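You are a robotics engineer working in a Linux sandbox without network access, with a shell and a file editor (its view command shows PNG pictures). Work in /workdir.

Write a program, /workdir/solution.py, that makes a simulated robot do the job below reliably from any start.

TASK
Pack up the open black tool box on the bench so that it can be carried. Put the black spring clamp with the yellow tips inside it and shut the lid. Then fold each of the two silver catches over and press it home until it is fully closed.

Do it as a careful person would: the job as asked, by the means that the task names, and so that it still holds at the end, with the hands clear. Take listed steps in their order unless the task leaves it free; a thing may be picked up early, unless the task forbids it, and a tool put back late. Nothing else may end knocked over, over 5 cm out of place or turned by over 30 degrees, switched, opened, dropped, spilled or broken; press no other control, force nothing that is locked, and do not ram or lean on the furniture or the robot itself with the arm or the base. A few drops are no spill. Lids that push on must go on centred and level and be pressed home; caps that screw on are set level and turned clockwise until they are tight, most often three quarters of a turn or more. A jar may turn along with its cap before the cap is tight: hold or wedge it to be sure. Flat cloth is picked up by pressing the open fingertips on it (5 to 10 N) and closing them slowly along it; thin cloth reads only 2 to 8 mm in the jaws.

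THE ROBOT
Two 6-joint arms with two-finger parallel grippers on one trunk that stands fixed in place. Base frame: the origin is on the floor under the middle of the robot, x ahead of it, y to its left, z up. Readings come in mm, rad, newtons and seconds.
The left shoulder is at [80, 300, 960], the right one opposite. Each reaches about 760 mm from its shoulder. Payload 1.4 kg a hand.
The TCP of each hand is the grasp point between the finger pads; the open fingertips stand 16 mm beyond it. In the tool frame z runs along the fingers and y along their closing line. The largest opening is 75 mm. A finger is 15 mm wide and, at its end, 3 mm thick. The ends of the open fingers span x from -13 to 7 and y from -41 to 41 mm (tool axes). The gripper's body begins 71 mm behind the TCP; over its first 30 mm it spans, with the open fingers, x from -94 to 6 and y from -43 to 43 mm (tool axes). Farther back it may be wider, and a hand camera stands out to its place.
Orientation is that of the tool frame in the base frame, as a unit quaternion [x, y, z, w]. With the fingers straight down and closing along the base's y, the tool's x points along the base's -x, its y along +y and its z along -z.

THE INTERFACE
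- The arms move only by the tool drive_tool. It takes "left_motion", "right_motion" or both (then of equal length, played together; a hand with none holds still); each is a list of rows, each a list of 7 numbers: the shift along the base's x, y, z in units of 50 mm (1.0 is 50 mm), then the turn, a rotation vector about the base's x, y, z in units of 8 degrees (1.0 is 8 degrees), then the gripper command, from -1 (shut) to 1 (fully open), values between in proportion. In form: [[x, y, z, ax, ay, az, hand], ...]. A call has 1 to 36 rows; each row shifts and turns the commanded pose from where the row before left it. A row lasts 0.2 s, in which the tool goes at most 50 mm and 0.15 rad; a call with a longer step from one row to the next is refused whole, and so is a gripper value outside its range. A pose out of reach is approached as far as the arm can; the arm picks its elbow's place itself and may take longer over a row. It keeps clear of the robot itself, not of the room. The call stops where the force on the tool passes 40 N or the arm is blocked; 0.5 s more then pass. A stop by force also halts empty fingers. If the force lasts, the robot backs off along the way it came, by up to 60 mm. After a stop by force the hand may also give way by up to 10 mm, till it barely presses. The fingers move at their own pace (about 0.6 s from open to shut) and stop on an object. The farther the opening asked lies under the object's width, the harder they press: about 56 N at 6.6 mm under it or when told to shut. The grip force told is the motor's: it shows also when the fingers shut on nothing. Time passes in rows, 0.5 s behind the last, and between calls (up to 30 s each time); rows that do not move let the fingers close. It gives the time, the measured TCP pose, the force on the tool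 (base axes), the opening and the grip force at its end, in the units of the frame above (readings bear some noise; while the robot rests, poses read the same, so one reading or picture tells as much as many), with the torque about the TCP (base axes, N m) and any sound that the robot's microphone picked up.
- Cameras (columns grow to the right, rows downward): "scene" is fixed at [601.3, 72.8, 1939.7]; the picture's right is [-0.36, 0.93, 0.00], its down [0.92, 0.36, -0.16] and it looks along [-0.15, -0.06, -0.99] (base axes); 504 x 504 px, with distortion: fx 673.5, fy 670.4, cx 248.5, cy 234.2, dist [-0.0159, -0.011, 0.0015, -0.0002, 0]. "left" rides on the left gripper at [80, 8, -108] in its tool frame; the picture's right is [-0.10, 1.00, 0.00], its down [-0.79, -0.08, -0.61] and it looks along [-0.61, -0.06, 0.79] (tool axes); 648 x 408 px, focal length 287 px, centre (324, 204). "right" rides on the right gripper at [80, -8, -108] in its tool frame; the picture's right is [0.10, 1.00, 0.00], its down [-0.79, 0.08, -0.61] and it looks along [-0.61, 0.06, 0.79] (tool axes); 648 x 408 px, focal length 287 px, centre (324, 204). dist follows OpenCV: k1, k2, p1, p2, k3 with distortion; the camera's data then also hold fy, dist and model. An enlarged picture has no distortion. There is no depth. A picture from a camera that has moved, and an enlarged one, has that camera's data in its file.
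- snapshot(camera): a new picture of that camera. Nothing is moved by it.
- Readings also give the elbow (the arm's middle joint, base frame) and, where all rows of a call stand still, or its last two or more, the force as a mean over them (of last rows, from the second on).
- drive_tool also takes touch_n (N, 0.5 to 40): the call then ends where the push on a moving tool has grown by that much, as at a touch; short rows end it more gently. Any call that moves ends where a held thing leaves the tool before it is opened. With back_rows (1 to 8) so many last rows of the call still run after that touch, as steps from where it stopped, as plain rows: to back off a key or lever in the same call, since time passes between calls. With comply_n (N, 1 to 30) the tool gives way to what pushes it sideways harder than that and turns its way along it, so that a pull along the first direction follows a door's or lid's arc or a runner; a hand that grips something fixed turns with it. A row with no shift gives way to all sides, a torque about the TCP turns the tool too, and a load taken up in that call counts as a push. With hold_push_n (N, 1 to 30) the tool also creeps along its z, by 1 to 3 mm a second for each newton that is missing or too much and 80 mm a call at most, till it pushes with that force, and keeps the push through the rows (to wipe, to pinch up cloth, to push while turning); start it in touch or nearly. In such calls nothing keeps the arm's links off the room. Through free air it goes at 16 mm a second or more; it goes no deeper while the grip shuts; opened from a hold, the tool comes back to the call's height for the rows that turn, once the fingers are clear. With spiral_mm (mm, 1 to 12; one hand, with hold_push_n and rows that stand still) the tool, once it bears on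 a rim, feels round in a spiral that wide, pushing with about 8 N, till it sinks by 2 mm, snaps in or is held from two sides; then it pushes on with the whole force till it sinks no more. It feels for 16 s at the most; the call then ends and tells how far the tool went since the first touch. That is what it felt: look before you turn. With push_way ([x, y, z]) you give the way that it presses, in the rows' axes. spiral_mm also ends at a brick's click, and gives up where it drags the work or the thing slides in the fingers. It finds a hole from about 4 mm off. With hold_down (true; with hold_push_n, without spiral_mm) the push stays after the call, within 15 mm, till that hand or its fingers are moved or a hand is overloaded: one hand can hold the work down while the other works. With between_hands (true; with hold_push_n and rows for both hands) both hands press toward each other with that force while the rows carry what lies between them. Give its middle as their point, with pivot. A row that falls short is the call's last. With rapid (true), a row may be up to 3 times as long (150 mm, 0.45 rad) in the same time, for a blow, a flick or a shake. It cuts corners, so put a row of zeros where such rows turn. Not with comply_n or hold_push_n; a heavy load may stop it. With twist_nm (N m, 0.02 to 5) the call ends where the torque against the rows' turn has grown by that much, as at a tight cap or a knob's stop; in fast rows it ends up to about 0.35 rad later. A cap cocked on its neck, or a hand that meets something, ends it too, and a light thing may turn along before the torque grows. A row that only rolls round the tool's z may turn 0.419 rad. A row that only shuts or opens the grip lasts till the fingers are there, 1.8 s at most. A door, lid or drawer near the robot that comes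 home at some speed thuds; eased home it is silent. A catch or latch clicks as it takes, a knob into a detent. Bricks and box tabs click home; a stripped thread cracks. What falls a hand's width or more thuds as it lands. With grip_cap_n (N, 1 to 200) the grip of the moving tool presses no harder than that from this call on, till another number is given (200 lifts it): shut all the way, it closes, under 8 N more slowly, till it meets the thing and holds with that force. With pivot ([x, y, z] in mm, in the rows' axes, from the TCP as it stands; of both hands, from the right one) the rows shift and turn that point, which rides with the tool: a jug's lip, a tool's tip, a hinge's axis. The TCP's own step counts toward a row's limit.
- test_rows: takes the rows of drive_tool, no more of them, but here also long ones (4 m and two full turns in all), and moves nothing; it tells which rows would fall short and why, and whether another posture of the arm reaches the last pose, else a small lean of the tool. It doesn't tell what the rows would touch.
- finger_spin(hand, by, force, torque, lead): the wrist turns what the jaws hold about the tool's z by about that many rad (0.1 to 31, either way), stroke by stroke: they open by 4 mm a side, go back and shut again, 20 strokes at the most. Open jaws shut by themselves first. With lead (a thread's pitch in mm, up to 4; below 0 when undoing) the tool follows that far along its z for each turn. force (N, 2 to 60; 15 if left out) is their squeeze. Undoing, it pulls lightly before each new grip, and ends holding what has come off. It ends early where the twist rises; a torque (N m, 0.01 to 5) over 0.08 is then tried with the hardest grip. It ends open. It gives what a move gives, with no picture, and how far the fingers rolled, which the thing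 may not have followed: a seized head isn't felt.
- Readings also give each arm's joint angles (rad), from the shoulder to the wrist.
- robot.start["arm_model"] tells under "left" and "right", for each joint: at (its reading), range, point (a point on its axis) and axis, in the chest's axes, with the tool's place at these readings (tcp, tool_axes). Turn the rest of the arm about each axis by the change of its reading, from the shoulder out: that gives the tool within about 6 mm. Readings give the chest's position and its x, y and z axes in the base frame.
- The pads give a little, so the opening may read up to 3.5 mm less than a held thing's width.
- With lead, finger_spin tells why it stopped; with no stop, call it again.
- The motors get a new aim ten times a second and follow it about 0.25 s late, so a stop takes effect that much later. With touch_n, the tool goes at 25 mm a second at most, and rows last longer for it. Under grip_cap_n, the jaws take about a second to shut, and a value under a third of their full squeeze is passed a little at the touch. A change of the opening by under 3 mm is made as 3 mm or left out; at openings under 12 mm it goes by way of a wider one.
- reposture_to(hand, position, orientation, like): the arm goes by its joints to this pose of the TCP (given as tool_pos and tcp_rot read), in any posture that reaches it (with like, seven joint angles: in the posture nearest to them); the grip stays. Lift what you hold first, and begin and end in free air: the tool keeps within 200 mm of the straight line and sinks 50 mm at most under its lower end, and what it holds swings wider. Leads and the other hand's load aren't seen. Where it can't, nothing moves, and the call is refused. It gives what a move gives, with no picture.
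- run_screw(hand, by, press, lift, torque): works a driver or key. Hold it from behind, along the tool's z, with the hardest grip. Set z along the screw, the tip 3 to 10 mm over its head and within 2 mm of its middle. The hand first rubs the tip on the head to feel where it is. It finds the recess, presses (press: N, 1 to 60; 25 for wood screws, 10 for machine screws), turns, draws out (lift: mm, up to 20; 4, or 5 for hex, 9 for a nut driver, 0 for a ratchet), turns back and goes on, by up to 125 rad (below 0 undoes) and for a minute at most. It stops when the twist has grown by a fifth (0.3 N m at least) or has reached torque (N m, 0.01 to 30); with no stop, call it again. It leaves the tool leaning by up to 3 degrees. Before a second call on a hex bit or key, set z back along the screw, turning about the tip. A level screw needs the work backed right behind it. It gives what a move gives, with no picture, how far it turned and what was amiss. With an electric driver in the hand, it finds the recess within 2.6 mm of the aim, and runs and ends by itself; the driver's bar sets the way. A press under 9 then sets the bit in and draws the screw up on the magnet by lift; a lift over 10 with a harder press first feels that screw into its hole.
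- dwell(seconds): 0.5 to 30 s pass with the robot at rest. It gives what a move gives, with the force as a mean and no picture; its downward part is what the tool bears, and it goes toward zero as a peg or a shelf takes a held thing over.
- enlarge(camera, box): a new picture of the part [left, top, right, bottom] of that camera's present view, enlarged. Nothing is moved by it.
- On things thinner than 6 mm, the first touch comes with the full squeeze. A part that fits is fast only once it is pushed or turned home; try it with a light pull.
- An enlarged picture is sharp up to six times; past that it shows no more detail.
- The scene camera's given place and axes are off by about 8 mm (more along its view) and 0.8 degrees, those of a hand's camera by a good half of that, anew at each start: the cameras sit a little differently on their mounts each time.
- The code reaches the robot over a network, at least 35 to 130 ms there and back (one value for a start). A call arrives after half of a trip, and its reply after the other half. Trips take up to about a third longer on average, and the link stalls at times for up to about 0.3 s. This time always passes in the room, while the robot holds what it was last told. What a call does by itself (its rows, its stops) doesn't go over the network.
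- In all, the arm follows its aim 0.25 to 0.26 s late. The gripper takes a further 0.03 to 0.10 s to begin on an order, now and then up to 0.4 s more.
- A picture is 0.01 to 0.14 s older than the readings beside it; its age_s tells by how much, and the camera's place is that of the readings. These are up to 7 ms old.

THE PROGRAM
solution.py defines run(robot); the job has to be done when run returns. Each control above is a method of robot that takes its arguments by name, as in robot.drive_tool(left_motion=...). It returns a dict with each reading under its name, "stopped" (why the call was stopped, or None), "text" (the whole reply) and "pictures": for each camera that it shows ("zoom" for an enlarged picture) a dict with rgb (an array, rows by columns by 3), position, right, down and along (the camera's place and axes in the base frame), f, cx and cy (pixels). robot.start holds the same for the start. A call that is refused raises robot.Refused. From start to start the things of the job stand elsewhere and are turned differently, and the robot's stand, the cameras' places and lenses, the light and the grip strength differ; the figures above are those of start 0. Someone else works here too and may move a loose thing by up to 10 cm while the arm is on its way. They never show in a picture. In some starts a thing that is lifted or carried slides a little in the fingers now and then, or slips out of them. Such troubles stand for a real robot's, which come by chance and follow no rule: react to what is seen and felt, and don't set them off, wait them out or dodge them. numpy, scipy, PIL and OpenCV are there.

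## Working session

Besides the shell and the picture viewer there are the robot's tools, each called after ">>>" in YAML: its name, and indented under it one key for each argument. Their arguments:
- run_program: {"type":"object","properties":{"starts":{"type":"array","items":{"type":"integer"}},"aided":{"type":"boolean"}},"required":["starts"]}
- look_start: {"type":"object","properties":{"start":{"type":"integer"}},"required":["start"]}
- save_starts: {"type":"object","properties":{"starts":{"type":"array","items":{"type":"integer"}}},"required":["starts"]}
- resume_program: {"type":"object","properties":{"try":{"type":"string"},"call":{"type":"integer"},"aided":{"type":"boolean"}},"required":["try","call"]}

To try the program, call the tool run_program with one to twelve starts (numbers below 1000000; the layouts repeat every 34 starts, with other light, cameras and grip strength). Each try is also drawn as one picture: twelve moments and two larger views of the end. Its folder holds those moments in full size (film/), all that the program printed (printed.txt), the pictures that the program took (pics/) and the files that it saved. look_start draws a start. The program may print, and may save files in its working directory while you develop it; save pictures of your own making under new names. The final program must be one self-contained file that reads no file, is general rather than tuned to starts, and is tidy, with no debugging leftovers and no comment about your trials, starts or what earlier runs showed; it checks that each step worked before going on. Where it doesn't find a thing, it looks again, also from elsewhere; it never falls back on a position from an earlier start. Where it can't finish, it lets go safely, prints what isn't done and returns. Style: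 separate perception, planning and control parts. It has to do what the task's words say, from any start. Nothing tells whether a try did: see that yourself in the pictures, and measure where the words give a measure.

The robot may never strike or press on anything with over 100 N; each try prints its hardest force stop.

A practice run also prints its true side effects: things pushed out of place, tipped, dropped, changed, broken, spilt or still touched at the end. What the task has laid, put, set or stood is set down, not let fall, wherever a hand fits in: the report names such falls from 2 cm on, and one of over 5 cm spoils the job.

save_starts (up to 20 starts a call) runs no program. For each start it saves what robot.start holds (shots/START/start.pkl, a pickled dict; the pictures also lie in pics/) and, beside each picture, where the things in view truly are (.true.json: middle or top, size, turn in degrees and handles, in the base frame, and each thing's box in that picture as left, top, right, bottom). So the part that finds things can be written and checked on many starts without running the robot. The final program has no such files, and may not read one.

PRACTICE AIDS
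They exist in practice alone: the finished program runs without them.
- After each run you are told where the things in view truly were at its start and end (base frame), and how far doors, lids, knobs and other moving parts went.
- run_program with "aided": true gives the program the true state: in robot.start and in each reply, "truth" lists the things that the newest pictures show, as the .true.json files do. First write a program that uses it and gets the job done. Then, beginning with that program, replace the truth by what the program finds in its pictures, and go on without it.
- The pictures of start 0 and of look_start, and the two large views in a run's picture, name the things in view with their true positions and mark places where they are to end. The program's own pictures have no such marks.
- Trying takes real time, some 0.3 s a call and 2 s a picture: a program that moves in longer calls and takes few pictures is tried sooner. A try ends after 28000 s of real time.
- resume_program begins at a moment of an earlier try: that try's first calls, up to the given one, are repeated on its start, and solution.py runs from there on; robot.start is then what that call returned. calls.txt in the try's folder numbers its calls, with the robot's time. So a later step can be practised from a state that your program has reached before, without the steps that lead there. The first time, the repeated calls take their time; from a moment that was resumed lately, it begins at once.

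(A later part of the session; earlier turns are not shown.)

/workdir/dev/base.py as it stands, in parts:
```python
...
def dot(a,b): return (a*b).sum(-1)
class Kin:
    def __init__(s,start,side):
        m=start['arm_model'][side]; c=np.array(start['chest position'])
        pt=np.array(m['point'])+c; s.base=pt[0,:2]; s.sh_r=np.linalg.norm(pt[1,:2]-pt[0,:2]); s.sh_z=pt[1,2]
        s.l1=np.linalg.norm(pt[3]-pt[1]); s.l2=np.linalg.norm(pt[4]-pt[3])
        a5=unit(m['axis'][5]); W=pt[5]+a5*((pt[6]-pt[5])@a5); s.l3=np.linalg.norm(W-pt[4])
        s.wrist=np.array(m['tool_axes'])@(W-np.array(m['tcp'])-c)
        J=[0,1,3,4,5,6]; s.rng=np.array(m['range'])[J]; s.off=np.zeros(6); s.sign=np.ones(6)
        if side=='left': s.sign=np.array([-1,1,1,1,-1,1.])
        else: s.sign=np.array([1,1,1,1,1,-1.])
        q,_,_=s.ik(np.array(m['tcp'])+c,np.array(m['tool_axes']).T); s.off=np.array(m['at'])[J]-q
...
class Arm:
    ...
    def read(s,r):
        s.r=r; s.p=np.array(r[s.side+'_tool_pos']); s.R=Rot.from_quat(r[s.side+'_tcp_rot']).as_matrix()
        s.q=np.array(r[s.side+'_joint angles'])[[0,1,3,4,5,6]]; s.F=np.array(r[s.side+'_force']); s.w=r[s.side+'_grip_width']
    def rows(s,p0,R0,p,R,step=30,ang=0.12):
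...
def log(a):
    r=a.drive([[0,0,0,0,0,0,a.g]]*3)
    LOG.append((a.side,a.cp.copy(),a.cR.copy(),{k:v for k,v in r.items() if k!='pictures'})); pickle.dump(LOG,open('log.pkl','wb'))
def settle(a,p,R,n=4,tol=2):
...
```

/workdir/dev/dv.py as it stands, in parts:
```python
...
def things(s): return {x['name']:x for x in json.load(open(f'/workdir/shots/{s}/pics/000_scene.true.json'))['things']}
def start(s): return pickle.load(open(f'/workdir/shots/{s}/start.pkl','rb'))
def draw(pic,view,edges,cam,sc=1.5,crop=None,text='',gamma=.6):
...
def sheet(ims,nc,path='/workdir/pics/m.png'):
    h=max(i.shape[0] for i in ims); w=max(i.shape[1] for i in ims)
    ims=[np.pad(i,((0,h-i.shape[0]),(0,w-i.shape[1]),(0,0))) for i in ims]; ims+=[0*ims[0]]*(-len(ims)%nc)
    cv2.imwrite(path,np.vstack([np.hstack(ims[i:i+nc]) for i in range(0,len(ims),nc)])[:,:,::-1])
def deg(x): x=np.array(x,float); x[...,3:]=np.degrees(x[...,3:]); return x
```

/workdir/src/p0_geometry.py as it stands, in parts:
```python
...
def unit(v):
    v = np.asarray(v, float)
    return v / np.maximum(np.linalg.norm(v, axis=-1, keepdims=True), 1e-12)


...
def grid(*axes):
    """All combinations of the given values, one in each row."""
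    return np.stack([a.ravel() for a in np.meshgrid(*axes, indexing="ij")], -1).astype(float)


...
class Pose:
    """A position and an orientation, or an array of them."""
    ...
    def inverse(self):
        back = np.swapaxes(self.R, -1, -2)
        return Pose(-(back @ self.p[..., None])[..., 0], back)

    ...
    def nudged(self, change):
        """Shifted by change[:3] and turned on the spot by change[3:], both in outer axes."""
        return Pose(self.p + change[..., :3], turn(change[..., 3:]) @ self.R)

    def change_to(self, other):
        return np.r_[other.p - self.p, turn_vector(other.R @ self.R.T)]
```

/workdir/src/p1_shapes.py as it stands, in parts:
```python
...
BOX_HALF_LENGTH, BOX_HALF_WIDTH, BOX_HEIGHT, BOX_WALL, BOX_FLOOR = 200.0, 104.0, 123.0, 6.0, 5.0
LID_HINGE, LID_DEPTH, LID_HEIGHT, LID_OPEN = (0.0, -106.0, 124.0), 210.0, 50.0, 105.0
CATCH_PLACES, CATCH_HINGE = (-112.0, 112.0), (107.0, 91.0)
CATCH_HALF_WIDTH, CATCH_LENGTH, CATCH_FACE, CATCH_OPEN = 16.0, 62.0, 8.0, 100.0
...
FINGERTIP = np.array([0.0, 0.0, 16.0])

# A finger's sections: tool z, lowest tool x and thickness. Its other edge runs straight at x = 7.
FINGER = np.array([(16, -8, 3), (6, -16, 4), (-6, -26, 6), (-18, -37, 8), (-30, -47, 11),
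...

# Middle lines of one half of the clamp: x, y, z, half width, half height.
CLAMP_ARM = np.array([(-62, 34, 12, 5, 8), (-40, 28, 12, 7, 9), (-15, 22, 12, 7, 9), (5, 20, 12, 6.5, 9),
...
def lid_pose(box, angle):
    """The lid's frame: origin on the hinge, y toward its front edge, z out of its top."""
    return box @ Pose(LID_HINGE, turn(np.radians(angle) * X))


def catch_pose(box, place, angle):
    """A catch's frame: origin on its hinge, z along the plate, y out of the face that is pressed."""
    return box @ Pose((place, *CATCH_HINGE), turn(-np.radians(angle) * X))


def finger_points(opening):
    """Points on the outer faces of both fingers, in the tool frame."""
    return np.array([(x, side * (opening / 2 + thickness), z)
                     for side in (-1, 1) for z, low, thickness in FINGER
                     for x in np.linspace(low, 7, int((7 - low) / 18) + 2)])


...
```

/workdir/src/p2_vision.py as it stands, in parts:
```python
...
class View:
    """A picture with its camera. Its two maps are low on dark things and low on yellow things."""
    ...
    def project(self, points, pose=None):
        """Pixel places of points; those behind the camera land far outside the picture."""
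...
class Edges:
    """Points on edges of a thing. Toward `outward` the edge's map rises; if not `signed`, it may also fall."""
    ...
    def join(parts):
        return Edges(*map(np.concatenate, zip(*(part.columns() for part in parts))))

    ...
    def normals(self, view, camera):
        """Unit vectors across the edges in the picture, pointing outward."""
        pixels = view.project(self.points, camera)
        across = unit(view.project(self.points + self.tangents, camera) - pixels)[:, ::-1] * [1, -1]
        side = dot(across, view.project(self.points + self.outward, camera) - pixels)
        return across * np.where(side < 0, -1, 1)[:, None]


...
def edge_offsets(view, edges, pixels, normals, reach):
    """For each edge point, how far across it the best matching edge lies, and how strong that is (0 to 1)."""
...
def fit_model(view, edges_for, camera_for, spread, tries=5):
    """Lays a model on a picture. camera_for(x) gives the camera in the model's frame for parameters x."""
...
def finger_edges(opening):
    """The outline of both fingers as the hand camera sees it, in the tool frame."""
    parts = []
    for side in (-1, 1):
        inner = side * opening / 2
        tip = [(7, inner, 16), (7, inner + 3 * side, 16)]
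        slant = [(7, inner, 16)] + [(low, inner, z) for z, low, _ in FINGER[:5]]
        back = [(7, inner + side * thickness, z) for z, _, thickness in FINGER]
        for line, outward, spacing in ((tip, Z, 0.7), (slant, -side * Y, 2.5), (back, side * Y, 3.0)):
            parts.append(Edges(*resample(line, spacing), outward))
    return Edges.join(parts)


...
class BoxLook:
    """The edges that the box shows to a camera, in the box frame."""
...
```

View /workdir/pics/m2.png

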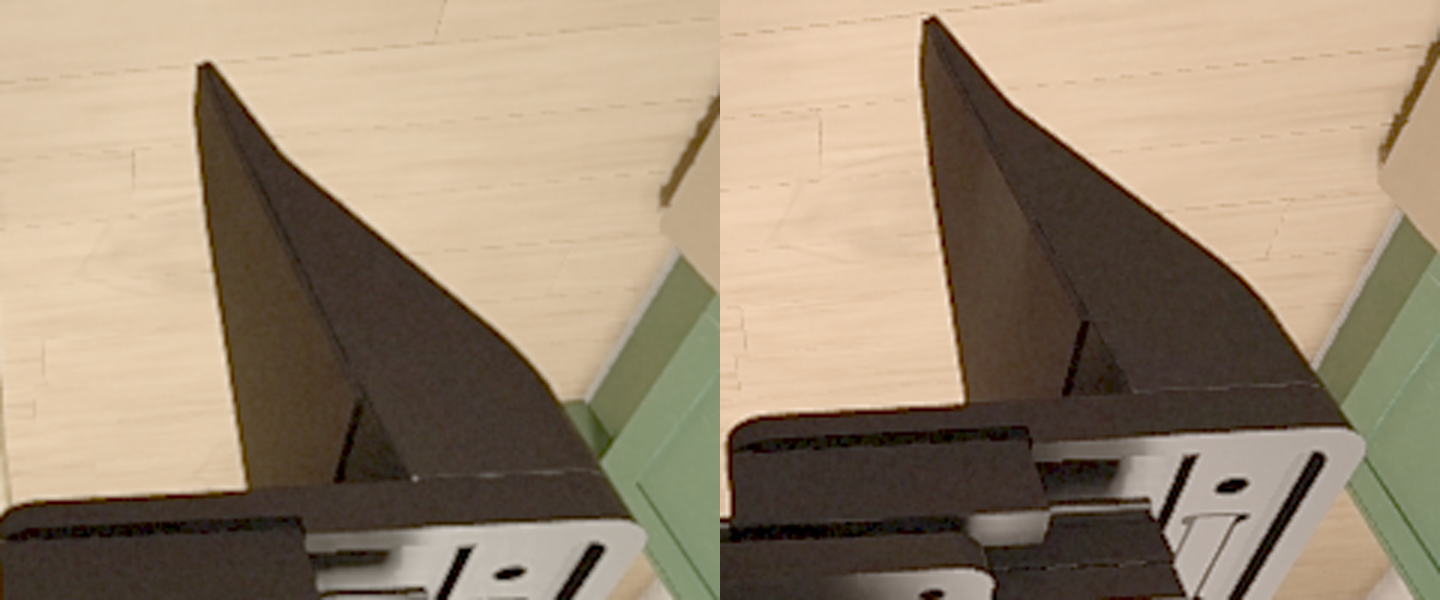

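```bash
cd /workdir/dev; cat > t.py <<'E'
from dv import *
from scipy.optimize import least_squares
data=[]
for s in range(34):
    st=start(s)
    for side in ('left','right'):
        pic=st['pictures'][side]; v=View(pic)
        tcp=Pose(st[side+'_tool_pos'],Rotation.from_quat(st[side+'_tcp_rot']).as_matrix()); data.append((s,side,pic,v,tcp.inverse()@v.pose,st[side+'_grip_width']))
ZB=np.array([16,4,-8,-14,-28,-36,-44,-60.]); ZS=np.array([16,8,0,-10,-20,-28.])
par=np.r_[[2.5,3.5,5,7,12,15,17,19],[-7,-14,-21,-30,-38,-45],16,7]
def lines(par,w,side):
    inner=side*w/2; zt=par[14]; xb=par[15]
    zb=ZB.copy(); zb[0]=zt; zs=ZS.copy(); zs[0]=zt
    return ([(xb,inner,zt),(xb,inner+side*par[0],zt)],Z,3),([(xb,inner,zt),(par[8],inner,zt)],-side*Y,4),([(x,inner,z) for x,z in zip(par[8:14],zs)],-side*Y,20),([(xb,inner+side*t,z) for t,z in zip(par[:8],zb)],side*Y,40)
def model(par,w):
    P=[]
    for side in (-1,1):
        for l,o,n in lines(par,w,side):
            l=np.array(l,float); t=(np.arange(n)+.5)/n*(len(l)-1); i=t.astype(int); f=(t-i)[:,None]
            P.append(Edges(l[i]*(1-f)+l[i+1]*f,unit(l[i+1]-l[i]),o))
    return Edges.join(P)
sp=np.array([4,4,4,.008,.008,.008])
for it in range(6):
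    obs=[];XS=[];SU=[]
    for s,side,pic,v,m,w in data:
        e=model(par,w); f=fit_model(v,lambda c:e,m.nudged,sp,2); XS.append(f.x); SU.append(f.support)
        cam=m.nudged(f.x); px=v.project(e.points,cam); n=e.normals(v,cam); o,sg=edge_offsets(v,e,px,n,8 if it<2 else 3)
        obs.append((px+n*o[:,None],n,sg))
    XS=np.array(XS); print(it,deg(XS.mean(0)),deg(XS.std(0)).round(2),np.round(np.percentile(SU,[0,10,50,90]),2))
    # joint Gauss-Newton, eliminating the per-picture mounts
    for k in range(3):
      H=np.zeros((16,16)); g=np.zeros(16); back=[]
      for (s,side,pic,v,m,w),x,(t,n,sg) in zip(data,XS,obs):
        res=lambda p,x: dot(v.project(model(p,w).points,m.nudged(x))-t,n)
        r=res(par,x); W=sg/(1+(r/1.0)**2)
        A=np.stack([(res(par+d,x)-r)/.01 for d in np.eye(16)*.01],1); B=np.stack([(res(par,x+d)-r)*100 for d in np.diag(sp/100)],1)
        Hb=np.linalg.inv(B.T@(B*W[:,None])+np.eye(6)); AB=A.T@(B*W[:,None]); gb=B.T@(W*r)+x/sp
        H+=A.T@(A*W[:,None])-AB@Hb@AB.T; g+=A.T@(W*r)-AB@Hb@gb; back.append((Hb,AB,gb))
      d=-np.linalg.solve(H+.1*np.eye(16),g); par=par+d
      XS=XS+np.array([-Hb@(gb+AB.T@d)*sp for Hb,AB,gb in back])
    print(par)
np.set_printoptions(precision=2); print(deg(XS).std(0))
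ims=[draw(d[2],d[3],model(par,d[5]),d[4].nudged(x),1.2,(110,150,560,350),str(d[0])) for d,x in list(zip(data,XS))[::7]]
sheet(ims[:9],3)
E
python3 t.py
```

```text
0 [-1.5  0.7  1.9 -0.   0.3 -0. ] [3.6 2.6 4.  0.1 0.1 0.1] [0.6 0.6 0.6 0.7]
[  1.9   4.1   6.2   7.8  13.7  17.   20.3  21.9  -5.5 -12.  -18.1 -24.  -30.6 -35.5  15.1   6.4]
1 [ 0.1  0.7  0.3 -0.   0.1 -0. ] [3.8 2.6 4.5 0.2 0.1 0.1] [0.8 0.9 0.9 0.9]
[  2.1   4.4   6.4   8.2  14.1  17.4  20.9  24.   -5.1 -12.2 -18.7 -24.9 -31.3 -36.6  15.8   6.3]
2 [ 0.1  0.7  0.9 -0.   0.1 -0. ] [3.8 2.7 4.5 0.2 0.1 0.1] [0.8 0.9 0.9 0.9]
[  2.2   4.5   6.6   8.5  14.4  17.7  21.2  24.5  -5.  -12.8 -19.2 -25.3 -31.8 -37.2  16.5   6.3]
3 [ 0.1  0.7  1.5 -0.   0.1 -0. ] [3.8 2.7 4.5 0.2 0.1 0.1] [0.8 0.9 0.9 0.9]
[  2.2   4.6   6.6   8.7  14.6  17.9  21.4  24.9  -5.  -13.2 -19.5 -25.6 -32.1 -37.4  16.9   6.3]
4 [ 0.1  0.7  1.9 -0.   0.1 -0. ] [3.8 2.7 4.5 0.2 0.1 0.1] [0.8 0.9 0.9 0.9]
[  2.2   4.7   6.7   8.8  14.7  18.   21.5  25.1  -5.  -13.4 -19.7 -25.8 -32.3 -37.7  17.2   6.3]
5 [ 0.1  0.7  2.2 -0.   0.1 -0. ] [3.8 2.7 4.5 0.2 0.1 0.1] [0.8 0.9 0.9 0.9]
[  2.2   4.7   6.7   8.9  14.8  18.1  21.6  25.2  -5.  -13.6 -19.8 -25.8 -32.4 -37.8  17.4   6.3]
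[3.87 2.79 4.7  0.31 0.24 0.21]
```

View /workdir/pics/m.png

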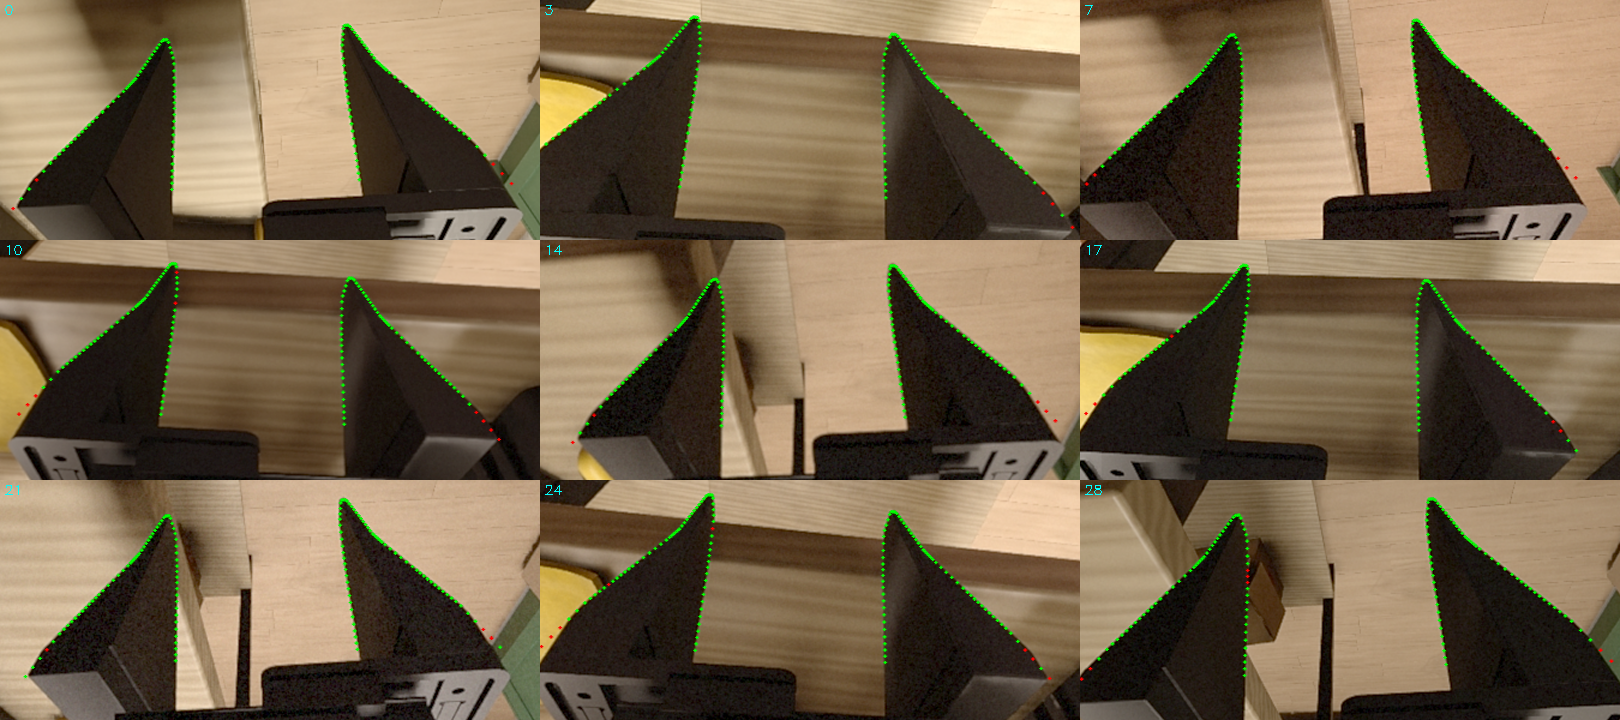

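```bash
cd /workdir; python3 - <<'E'
import re
p=open('src/p1_shapes.py').read()
a=p.index("# A finger's sections"); b=p.index("# Middle lines")
p=p[:a]+'''# A finger's sections: tool z, lowest tool x and thickness. Its other edge runs straight along FINGER_EDGE.
FINGER = np.array([(16, -5, 2.1), (8, -12.2, 3.6), (0, -18.7, 5.1), (-11, -25.5, 7), (-28, -36.6, 14.1),
                   (-42, -60, 20), (-52, -96, 21), (-66, -96, 21)])
FINGER_EDGE = 6.4

'''+p[b:]
p=p.replace("np.linspace(low, 7, int((7 - low) / 18) + 2)","np.linspace(low, FINGER_EDGE, int((FINGER_EDGE - low) / 18) + 2)")
open('src/p1_shapes.py','w').write(p)
p=open('src/p2_vision.py').read()
a=p.index("        tip = [(7, inner, 16)"); b=p.index("        for line, outward, spacing in")
p=p[:a]+'''        back = [(FINGER_EDGE, inner + side * thickness, z) for z, _, thickness in FINGER[:6]]
        slant = [(FINGER_EDGE, inner, FINGERTIP[2])] + [(low, inner, z) for z, low, _ in FINGER[:5]]
        tip = [slant[0], back[0]]
'''+p[b:]
p=p.replace("(slant, -side * Y, 2.5), (back, side * Y, 3.0)","(slant, -side * Y, 2.5), (back, side * Y, 2.0)")
open('src/p2_vision.py','w').write(p)
E
cd dev; cat > t.py <<'E'
from dv import *
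ims=[]
for s in (0,1,2,3,4,5):
    st=start(s); pic=st['pictures']['scene']; v=View(pic); T=things(s)
    box=Pose((*T['tool box']['centre'][:2],860.))
    look=BoxLook(v,105,(100,100))
    cf=lambda x: box.nudged(x).inverse()@v.pose
    t=time.time(); f=fit_model(v,look,cf,[15,15,10,.015,.015,.02]); print(s,deg(f.x),round(f.support,2),f.count,time.time()-t)
    ims.append(draw(pic,v,look(cf(f.x)),cf(f.x),1.2,None,str(s)))
sheet(ims,3)
E
python3 t.py
```

```text
0 [ -2.3   5.7 -16.2  -1.    0.1  -0.5] 0.66 339 0.13329744338989258
1 [-11.7  15.2  -1.4   0.6   0.8  -0.5] 0.63 379 0.14134836196899414
2 [  2.6 -12.  -11.8  -1.2  -0.6   0.7] 0.66 343 0.11392807960510254
3 [-11.5   8.8  -1.5  -0.3   0.4  -0.8] 0.68 341 0.11065173149108887
4 [-16.4 -13.3  -8.1  -1.4   0.3  -0.7] 0.67 380 0.11313009262084961
5 [ -1.7 -12.9  -9.5   0.   -0.4   0. ] 0.63 381 0.1216280460357666
```

View /workdir/pics/m.png

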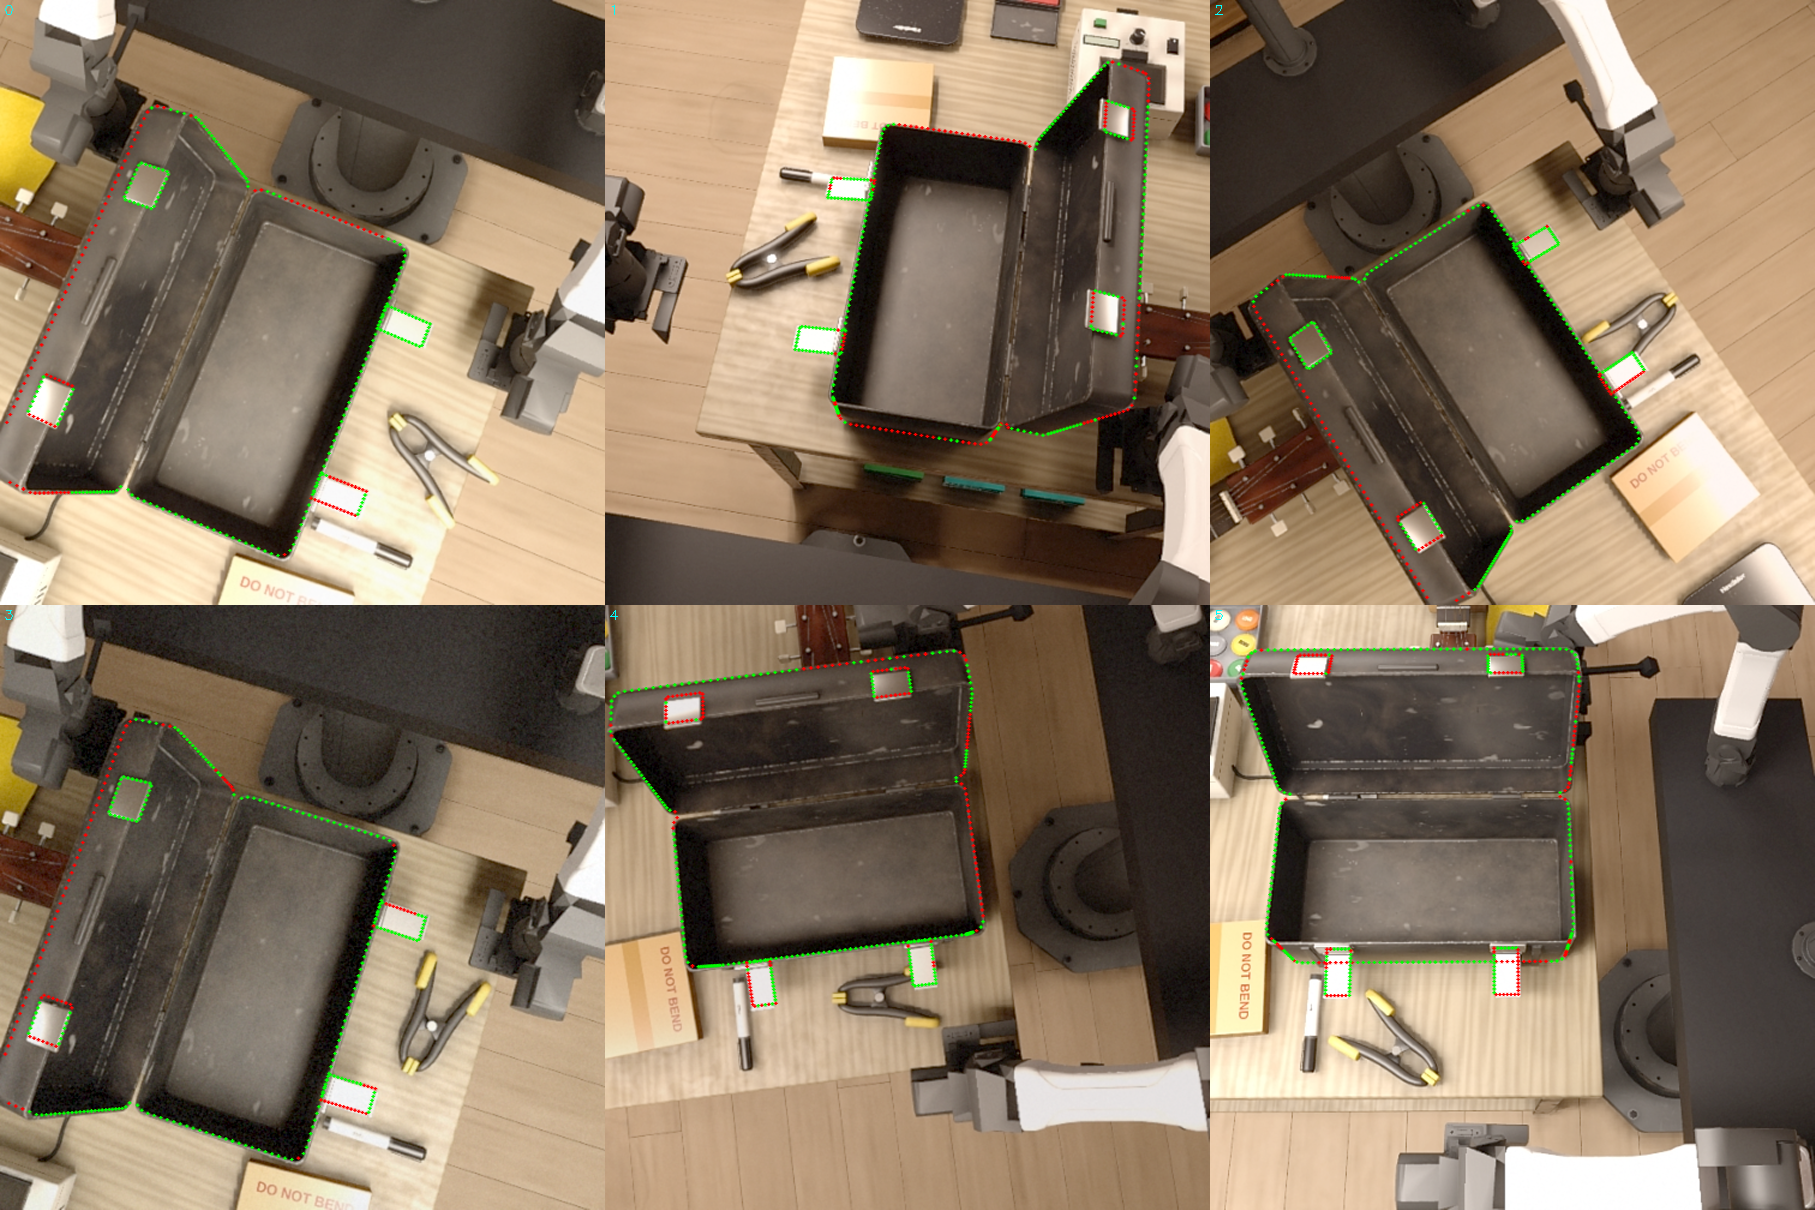

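```bash
cd /workdir; cat > src/p4_planning.py <<'E'
# =============================================================================== planning

JOINTS = [0, 1, 3, 4, 5, 6]
JOINT_MARGIN = np.radians(3)
TRAVEL_CLEARANCE = 30.0
CLUTTER_HEIGHT = 105.0


class Unfinished(Exception):
    """A step could not be done."""


class Kinematics:
    """One arm: a turning base, three parallel hinges, a sideways hinge and a roll."""

    def __init__(self, start, side):
        model = start["arm_model"][side]
        chest = Pose(start["chest position"], Rotation.from_matrix(np.transpose(start["chest axes"])).as_matrix())
        base, shoulder, elbow, hinge, swivel, roll = chest.place(model["point"])[JOINTS]
        axes = unit(model["axis"])[JOINTS] @ chest.R.T
        tool = chest @ Pose(model["tcp"], Rotation.from_matrix(np.transpose(model["tool_axes"])).as_matrix())
        wrist = swivel + axes[4] * dot(roll - swivel, axes[4])
        self.base = np.r_[base[:2], shoulder[2]]
        self.lengths = np.linalg.norm(np.diff([self.base, shoulder, elbow, hinge, wrist], axis=0), axis=1)
        self.wrist = tool.local(wrist)
        angles = self.solve(tool)
        signs = np.sign(dot(self.jacobian(angles)[3:].T, axes))
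        travel = (np.array(model["range"]) - np.array(model["at"])[:, None])[JOINTS]
        self.low, self.high = np.sort(angles[:, None] + signs[:, None] * travel).T

    @staticmethod
    def plane(swing):
        """The level direction in which the arm points, and the normal of its plane."""
        out = np.cos(swing)[..., None] * X + np.sin(swing)[..., None] * Y
        return out, np.cross(Z, out)

    def solve(self, pose):
        """The joint angles of a pose; out of reach, the elbow is straight."""
        offset, upper, fore, last = self.lengths
        wrist = pose.at(self.wrist) - self.base
        swing = np.arctan2(wrist[..., 1], wrist[..., 0])
        out, normal = self.plane(swing)
        x, z = pose.R[..., 0], pose.R[..., 2]
        link = unit(z - dot(z, normal)[..., None] * normal)
        ahead, up = dot(wrist - last * link, out) - offset, (wrist - last * link)[..., 2]
        elbow = np.arccos(np.clip((ahead ** 2 + up ** 2 - upper ** 2 - fore ** 2) / (2 * upper * fore), -1, 1))
        shoulder = np.arctan2(ahead, up) - np.arctan2(fore * np.sin(elbow), upper + fore * np.cos(elbow))
        pitch = (np.arctan2(dot(link, out), link[..., 2]) - shoulder - elbow + np.pi) % (2 * np.pi) - np.pi
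        level = np.cross(normal, link)
        roll = np.arctan2(dot(np.cross(x, level), z), dot(x, level))
        return np.stack([swing, shoulder, elbow, pitch, -np.arcsin(dot(z, normal).clip(-1, 1)), roll], -1)

    def links(self, angles):
        """The places of shoulder, elbow, last hinge and wrist."""
        out, _ = self.plane(angles[..., 0])
        slopes = np.cumsum(angles[..., 1:4], -1)[..., None]
        ways = np.concatenate([out[..., None, :], np.sin(slopes) * out[..., None, :] + np.cos(slopes) * Z], -2)
        return self.base + np.cumsum(self.lengths[:, None] * ways, -2)

    def forward(self, angles):
        _, normal = self.plane(angles[..., 0])
        places = self.links(angles)
        link = unit(places[..., 3, :] - places[..., 2, :])
        swivel, roll = angles[..., 4:5], angles[..., 5:6]
        z, level = np.cos(swivel) * link - np.sin(swivel) * normal, np.cross(normal, link)
        x = np.cos(roll) * level - np.sin(roll) * np.cross(z, level)
        axes = np.stack([x, np.cross(z, x), z], -1)
        return Pose(places[..., 3, :] - axes @ self.wrist, axes)

    def jacobian(self, angles, point=(0, 0, 0)):
        """How a point of the tool shifts (mm) and how the tool turns (rad) with each joint."""
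        poses = self.forward(angles + 1e-5 * np.eye(7, 6)) @ Pose(point)
        return np.column_stack([poses[6].change_to(poses[joint]) for joint in range(6)]) / 1e-5

    def margin(self, angles):
        """How far the joints are from their limits and the elbow from being straight (rad)."""
        return np.minimum(np.minimum(angles - self.low, self.high - angles).min(-1), (angles[..., 2] - 0.15) / 2)


def hand_balls(opening):
    """The hand as balls (x, y, z, radius) in the tool frame: fingers, body, motor, wrist and camera."""
    fingers = np.pad(finger_points(opening), ((0, 0), (0, 1)))
    body = grid(np.linspace(-90, 1, 5), np.linspace(-39, 39, 4), [-73, -92], [7])
    rest = [(-44, 0, -110, 31), (-44, 0, -135, 31), (-44, 0, -170, 44), (88, 8, -120, 21)]
    return np.vstack([fingers, body, rest, grid([0, 20, 40, 60], [6], [-122], [9])])


def link_balls(kinematics, angles):
    """The arm's links as balls."""
    places = kinematics.links(angles)
    at = np.array([0, 0.25, 0.5, 0.75, 1, 1.2, 1.4, 1.6, 1.8, 2, 2.5])
    centres = np.clip(1 - np.abs(at[:, None] - np.arange(4)), 0, 1) @ places
    return np.concatenate([centres, np.full(centres.shape[:-1] + (1,), 44.0)], -1)


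def place_balls(pose, balls):
    centres = pose.place(balls[:, :3])
    return np.concatenate([centres, np.broadcast_to(balls[:, 3:], centres.shape[:-1] + (1,))], -1)


def block_distance(points, low, high):
    """Signed distance from an upright block."""
    low, high = np.array(low), np.array(high)
    excess = np.abs(points - (low + high) / 2) - (high - low) / 2
    return np.linalg.norm(np.maximum(excess, 0), axis=-1) + np.minimum(excess.max(-1), 0)


class Room:
    """What stands in the arms' way: the bench, the box, the things behind it and the robot's trunk."""

    def __init__(self, box, lid=LID_OPEN, catches=(CATCH_OPEN, CATCH_OPEN)):
        self.box, self.lid, self.catches = box, lid, list(catches)

    def distance(self, points, without=()):
        """How far points are from the nearest part of the room; parts may be left out by name."""
        local = self.box.local(points)
        size = np.array([BOX_HALF_LENGTH, BOX_HALF_WIDTH, BOX_HEIGHT])
        shell = block_distance(local, size * [-1, -1, 0], size)
        hollow = block_distance(local, (BOX_WALL - size[0], BOX_WALL - size[1], BOX_FLOOR),
                                (size[0] - BOX_WALL, size[1] - BOX_WALL, 1e3))
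        cover = lid_pose(Pose(), self.lid).local(local)
        parts = {
            "bench": local[..., 2],
            "box": np.maximum(shell, -hollow),
            "lid": np.minimum(block_distance(cover, (-size[0], 0, 0), (size[0], LID_DEPTH + 2, LID_HEIGHT)),
                              block_distance(cover, *LID_HANDLE)),
            "clutter": np.minimum(block_distance(local, (-600, -900, 0), (600, -size[1] - 60, CLUTTER_HEIGHT)),
                                  block_distance(local, (size[0] + 20, -900, 0), (600, 0, CLUTTER_HEIGHT))),
            "trunk": block_distance(points, (-150, -400, 0), (130, 400, 1000)),
        }
        for index, (place, angle) in enumerate(zip(CATCH_PLACES, self.catches)):
            plate = catch_pose(Pose(), place, angle).local(local)
            parts[f"catch {index}"] = block_distance(plate, (-CATCH_HALF_WIDTH - 2, -3, -8),
                                                     (CATCH_HALF_WIDTH + 2, CATCH_FACE + 2, CATCH_LENGTH + 4))
        return np.min([distance for name, distance in parts.items() if name not in without], axis=0)

    def clearance(self, balls, without=()):
        return (self.distance(balls[..., :3], without) - balls[..., 3]).min(-1)


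def ball_gap(balls, others):
    """The least gap between two sets of balls."""
    apart = np.linalg.norm(balls[..., :, None, :3] - others[..., None, :, :3], axis=-1)
    return (apart - balls[..., :, None, 3] - others[..., None, :, 3]).min((-1, -2))


def tool_axes(tilts, headings, rolls):
    """Tool orientations: leaning from straight down by a tilt toward a heading, then rolled (degrees)."""
    tilt, heading, roll = grid(tilts, headings, rolls).T
    return Rotation.from_euler("ZYZ", np.c_[heading, 180 - tilt, roll - 0.0], degrees=True).as_matrix()


def any_tool_axes(step):
    """Orientations all over the lower half, and a little above it, about `step` degrees apart."""
    return np.concatenate([
        tool_axes([tilt], np.linspace(0, 360, max(1, round(360 * np.sin(np.radians(tilt)) / step)), endpoint=False),
                  np.arange(0, 360, step)) for tilt in np.arange(0, 101, step)])


def between(start, end, step=0.04):
    """Joint angles at short steps from one posture to another, without the first."""
    count = int(np.abs(end - start).max() / step) + 1
    return start + (end - start) * (np.arange(1, count + 1) / count)[:, None]


def plan_route(kinematics, clearance, start, goal):
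    """Postures that lead from start to goal in the clear; clearance(angles) tells how clear postures are."""
    ends = np.array([start, goal])
    tips, near = kinematics.forward(ends).p, clearance(ends) - 2

    def is_free(first, last):
        angles = between(first, last)
        away = np.linalg.norm(kinematics.forward(angles).p[:, None] - tips, axis=-1)
        needed = np.minimum(TRAVEL_CLEARANCE, (near + 0.2 * np.maximum(away - 20, 0)).min(1))
        return all((clearance(angles[part::4]) > needed[part::4]).all() for part in range(min(4, len(angles))))

    if is_free(start, goal):
        return [goal]
    random = np.random.default_rng(0)
    stops = start + random.random((1500, 1)) * (goal - start)
    stops += random.normal(size=stops.shape) * random.uniform(0.05, 0.6, (len(stops), 1))
    stops = stops[kinematics.margin(stops) > JOINT_MARGIN]
    stops = stops[clearance(stops) > TRAVEL_CLEARANCE]
    detour = (np.linalg.norm(stops[:, None] - ends, axis=-1)
              + np.linalg.norm(kinematics.forward(stops).p[:, None] - tips, axis=-1) / 200).sum(1)
    after_start, before_goal = [], []
    for stop in stops[np.argsort(detour)]:
        reached, leads_on = is_free(start, stop), is_free(stop, goal)
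        if reached and leads_on:
            return [stop, goal]
        if reached or leads_on:
            for other in (before_goal if reached else after_start)[:12]:
                if is_free(stop, other):
                    return [stop, other, goal] if reached else [other, stop, goal]
            (after_start if reached else before_goal).append(stop)
    raise Unfinished("no free way for the arm")
E
python3 - <<'E'
p=open('/workdir/src/p1_shapes.py').read()
p=p.replace("CATCH_PLACES, CATCH_HINGE =","LID_HANDLE = (-85.0, 90.0, 50.0), (85.0, 120.0, 82.0)\nCATCH_PLACES, CATCH_HINGE =")
open('/workdir/src/p1_shapes.py','w').write(p)
E
cd dev; cat > t.py <<'E'
from dv import *
for s in (0,7):
  st=start(s)
  for side in ('left','right'):
    k=Kinematics(st,side); p=Pose(st[side+'_tool_pos'],Rotation.from_quat(st[side+'_tcp_rot']).as_matrix()); q=k.solve(p)
    print(side,k.base,k.lengths,k.wrist,np.degrees(q),np.degrees(st[side+'_joint angles']),np.degrees(k.low),np.degrees(k.high),deg(p.change_to(k.forward(q))),k.links(q)[1],st[side+'_elbow'])
    Q=np.random.uniform(k.low,k.high,(1000,6))*.5; Q[:,2]+=.3; print(np.percentile(np.abs(k.solve(k.forward(Q))-Q).max(1),[50,80]))
print(len(any_tool_axes(12)),len(hand_balls(75)))
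print(st['text'][-900:])
E
python3 t.py
```

```text
left [ 60.1 299.9 959.9] [ 20.  264.  252.3  74. ] [ -44.    -0.  -166.3] [ 0.3 26.7 79.5 73.8 -0.3 -0.3] [-0.3 26.6  0.  93.4 60.  90.4 -0.2] [-173.   -88.   -11.8  -74.2  -88.  -118. ] [148.  118.  161.2 101.8  88.  118. ] [ 0. -0.  0. -0. -0.  0.] [ 198.6  300.6 1195.8] [198.1, 301.0, 1196.0]
[0. 0.]
right [  60.1 -300.1  959.9] [ 20.  264.  252.2  74. ] [ -44.    -0.1 -166.3] [ -0.3   8.  104.6  67.3   0.3   0.2] [ -0.3   8.    0.  118.4  53.6  90.3  -0.2] [-148.   -88.   -11.8  -74.2  -88.  -118. ] [173.  118.  161.2 101.8  88.  118. ] [0. 0. 0. 0. 0. 0.] [ 116.7 -300.4 1221.3] [117.0, -300.0, 1221.1]
[0. 0.]
left [ 60.  300.  959.8] [ 20.  264.  252.3  74. ] [ -44.     0.1 -166.3] [-0.3 26.7 79.3 74.1 -0.5 -0.3] [ 0.3 26.7  0.  93.1 60.2 90.5 -0.3] [-173.   -88.   -11.7  -74.2  -88.  -118. ] [148.  118.  161.3 101.8  88.  118. ] [ 0.  0.  0. -0. -0. -0.] [ 198.8  299.3 1195.5] [199.1, 298.9, 1196.0]
[0. 0.]
right [  60.  -300.   959.8] [ 20.  264.  252.1  74. ] [ -44.    -0.1 -166.3] [ 0.3 26.6 79.5 73.5 -0.1  0.3] [ 0.2 26.7  0.  93.2 59.8 89.9 -0.3] [-148.   -88.   -11.8  -74.2  -88.  -118. ] [173.  118.  161.2 101.8  88.  118. ] [-0.  0.  0.  0.  0. -0.] [ 198.4 -299.3 1195.7] [198.1, -299.1, 1196.1]
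[0. 0.]
5220 116
clock: 0.0
left_tool_pos: [396.9, 299.7, 885.8]
left_tcp_rot: [0.005, 1.0, 0.004, -0.001]
left_force: [-0.6, -0.1, 0.9]
left_wrist_torque: [0.02, -0.04, -0.01]
left_grip_width: 75.2
left_grasp_force: 0.1
left_joint angles: [0.005, 0.466, 0.0, 1.625, 1.051, 1.58, -0.005]
left_elbow: [199.1, 298.9, 1196.0]
right_tool_pos: [398.1, -298.2, 885.2]
right_tcp_rot: [-0.005, 1.0, 0.001, 0.003]
right_force: [-0.7, -0.6, 1.0]
right_wrist_torque: [0.0, 0.02, -0.04]
right_grip_width: 75.2
right_grasp_force: 0.0
right_joint angles: [0.003, 0.466, 0.0, 1.627, 1.044, 1.569, -0.005]
right_elbow: [198.1, -299.1, 1196.1]
chest position: [0.0, -0.0, 959.8]
chest axes: [[1.0, 0.0, 0.0], [0.0, 1.0, 0.0], [0.0, 0.0, 1.0]]
```

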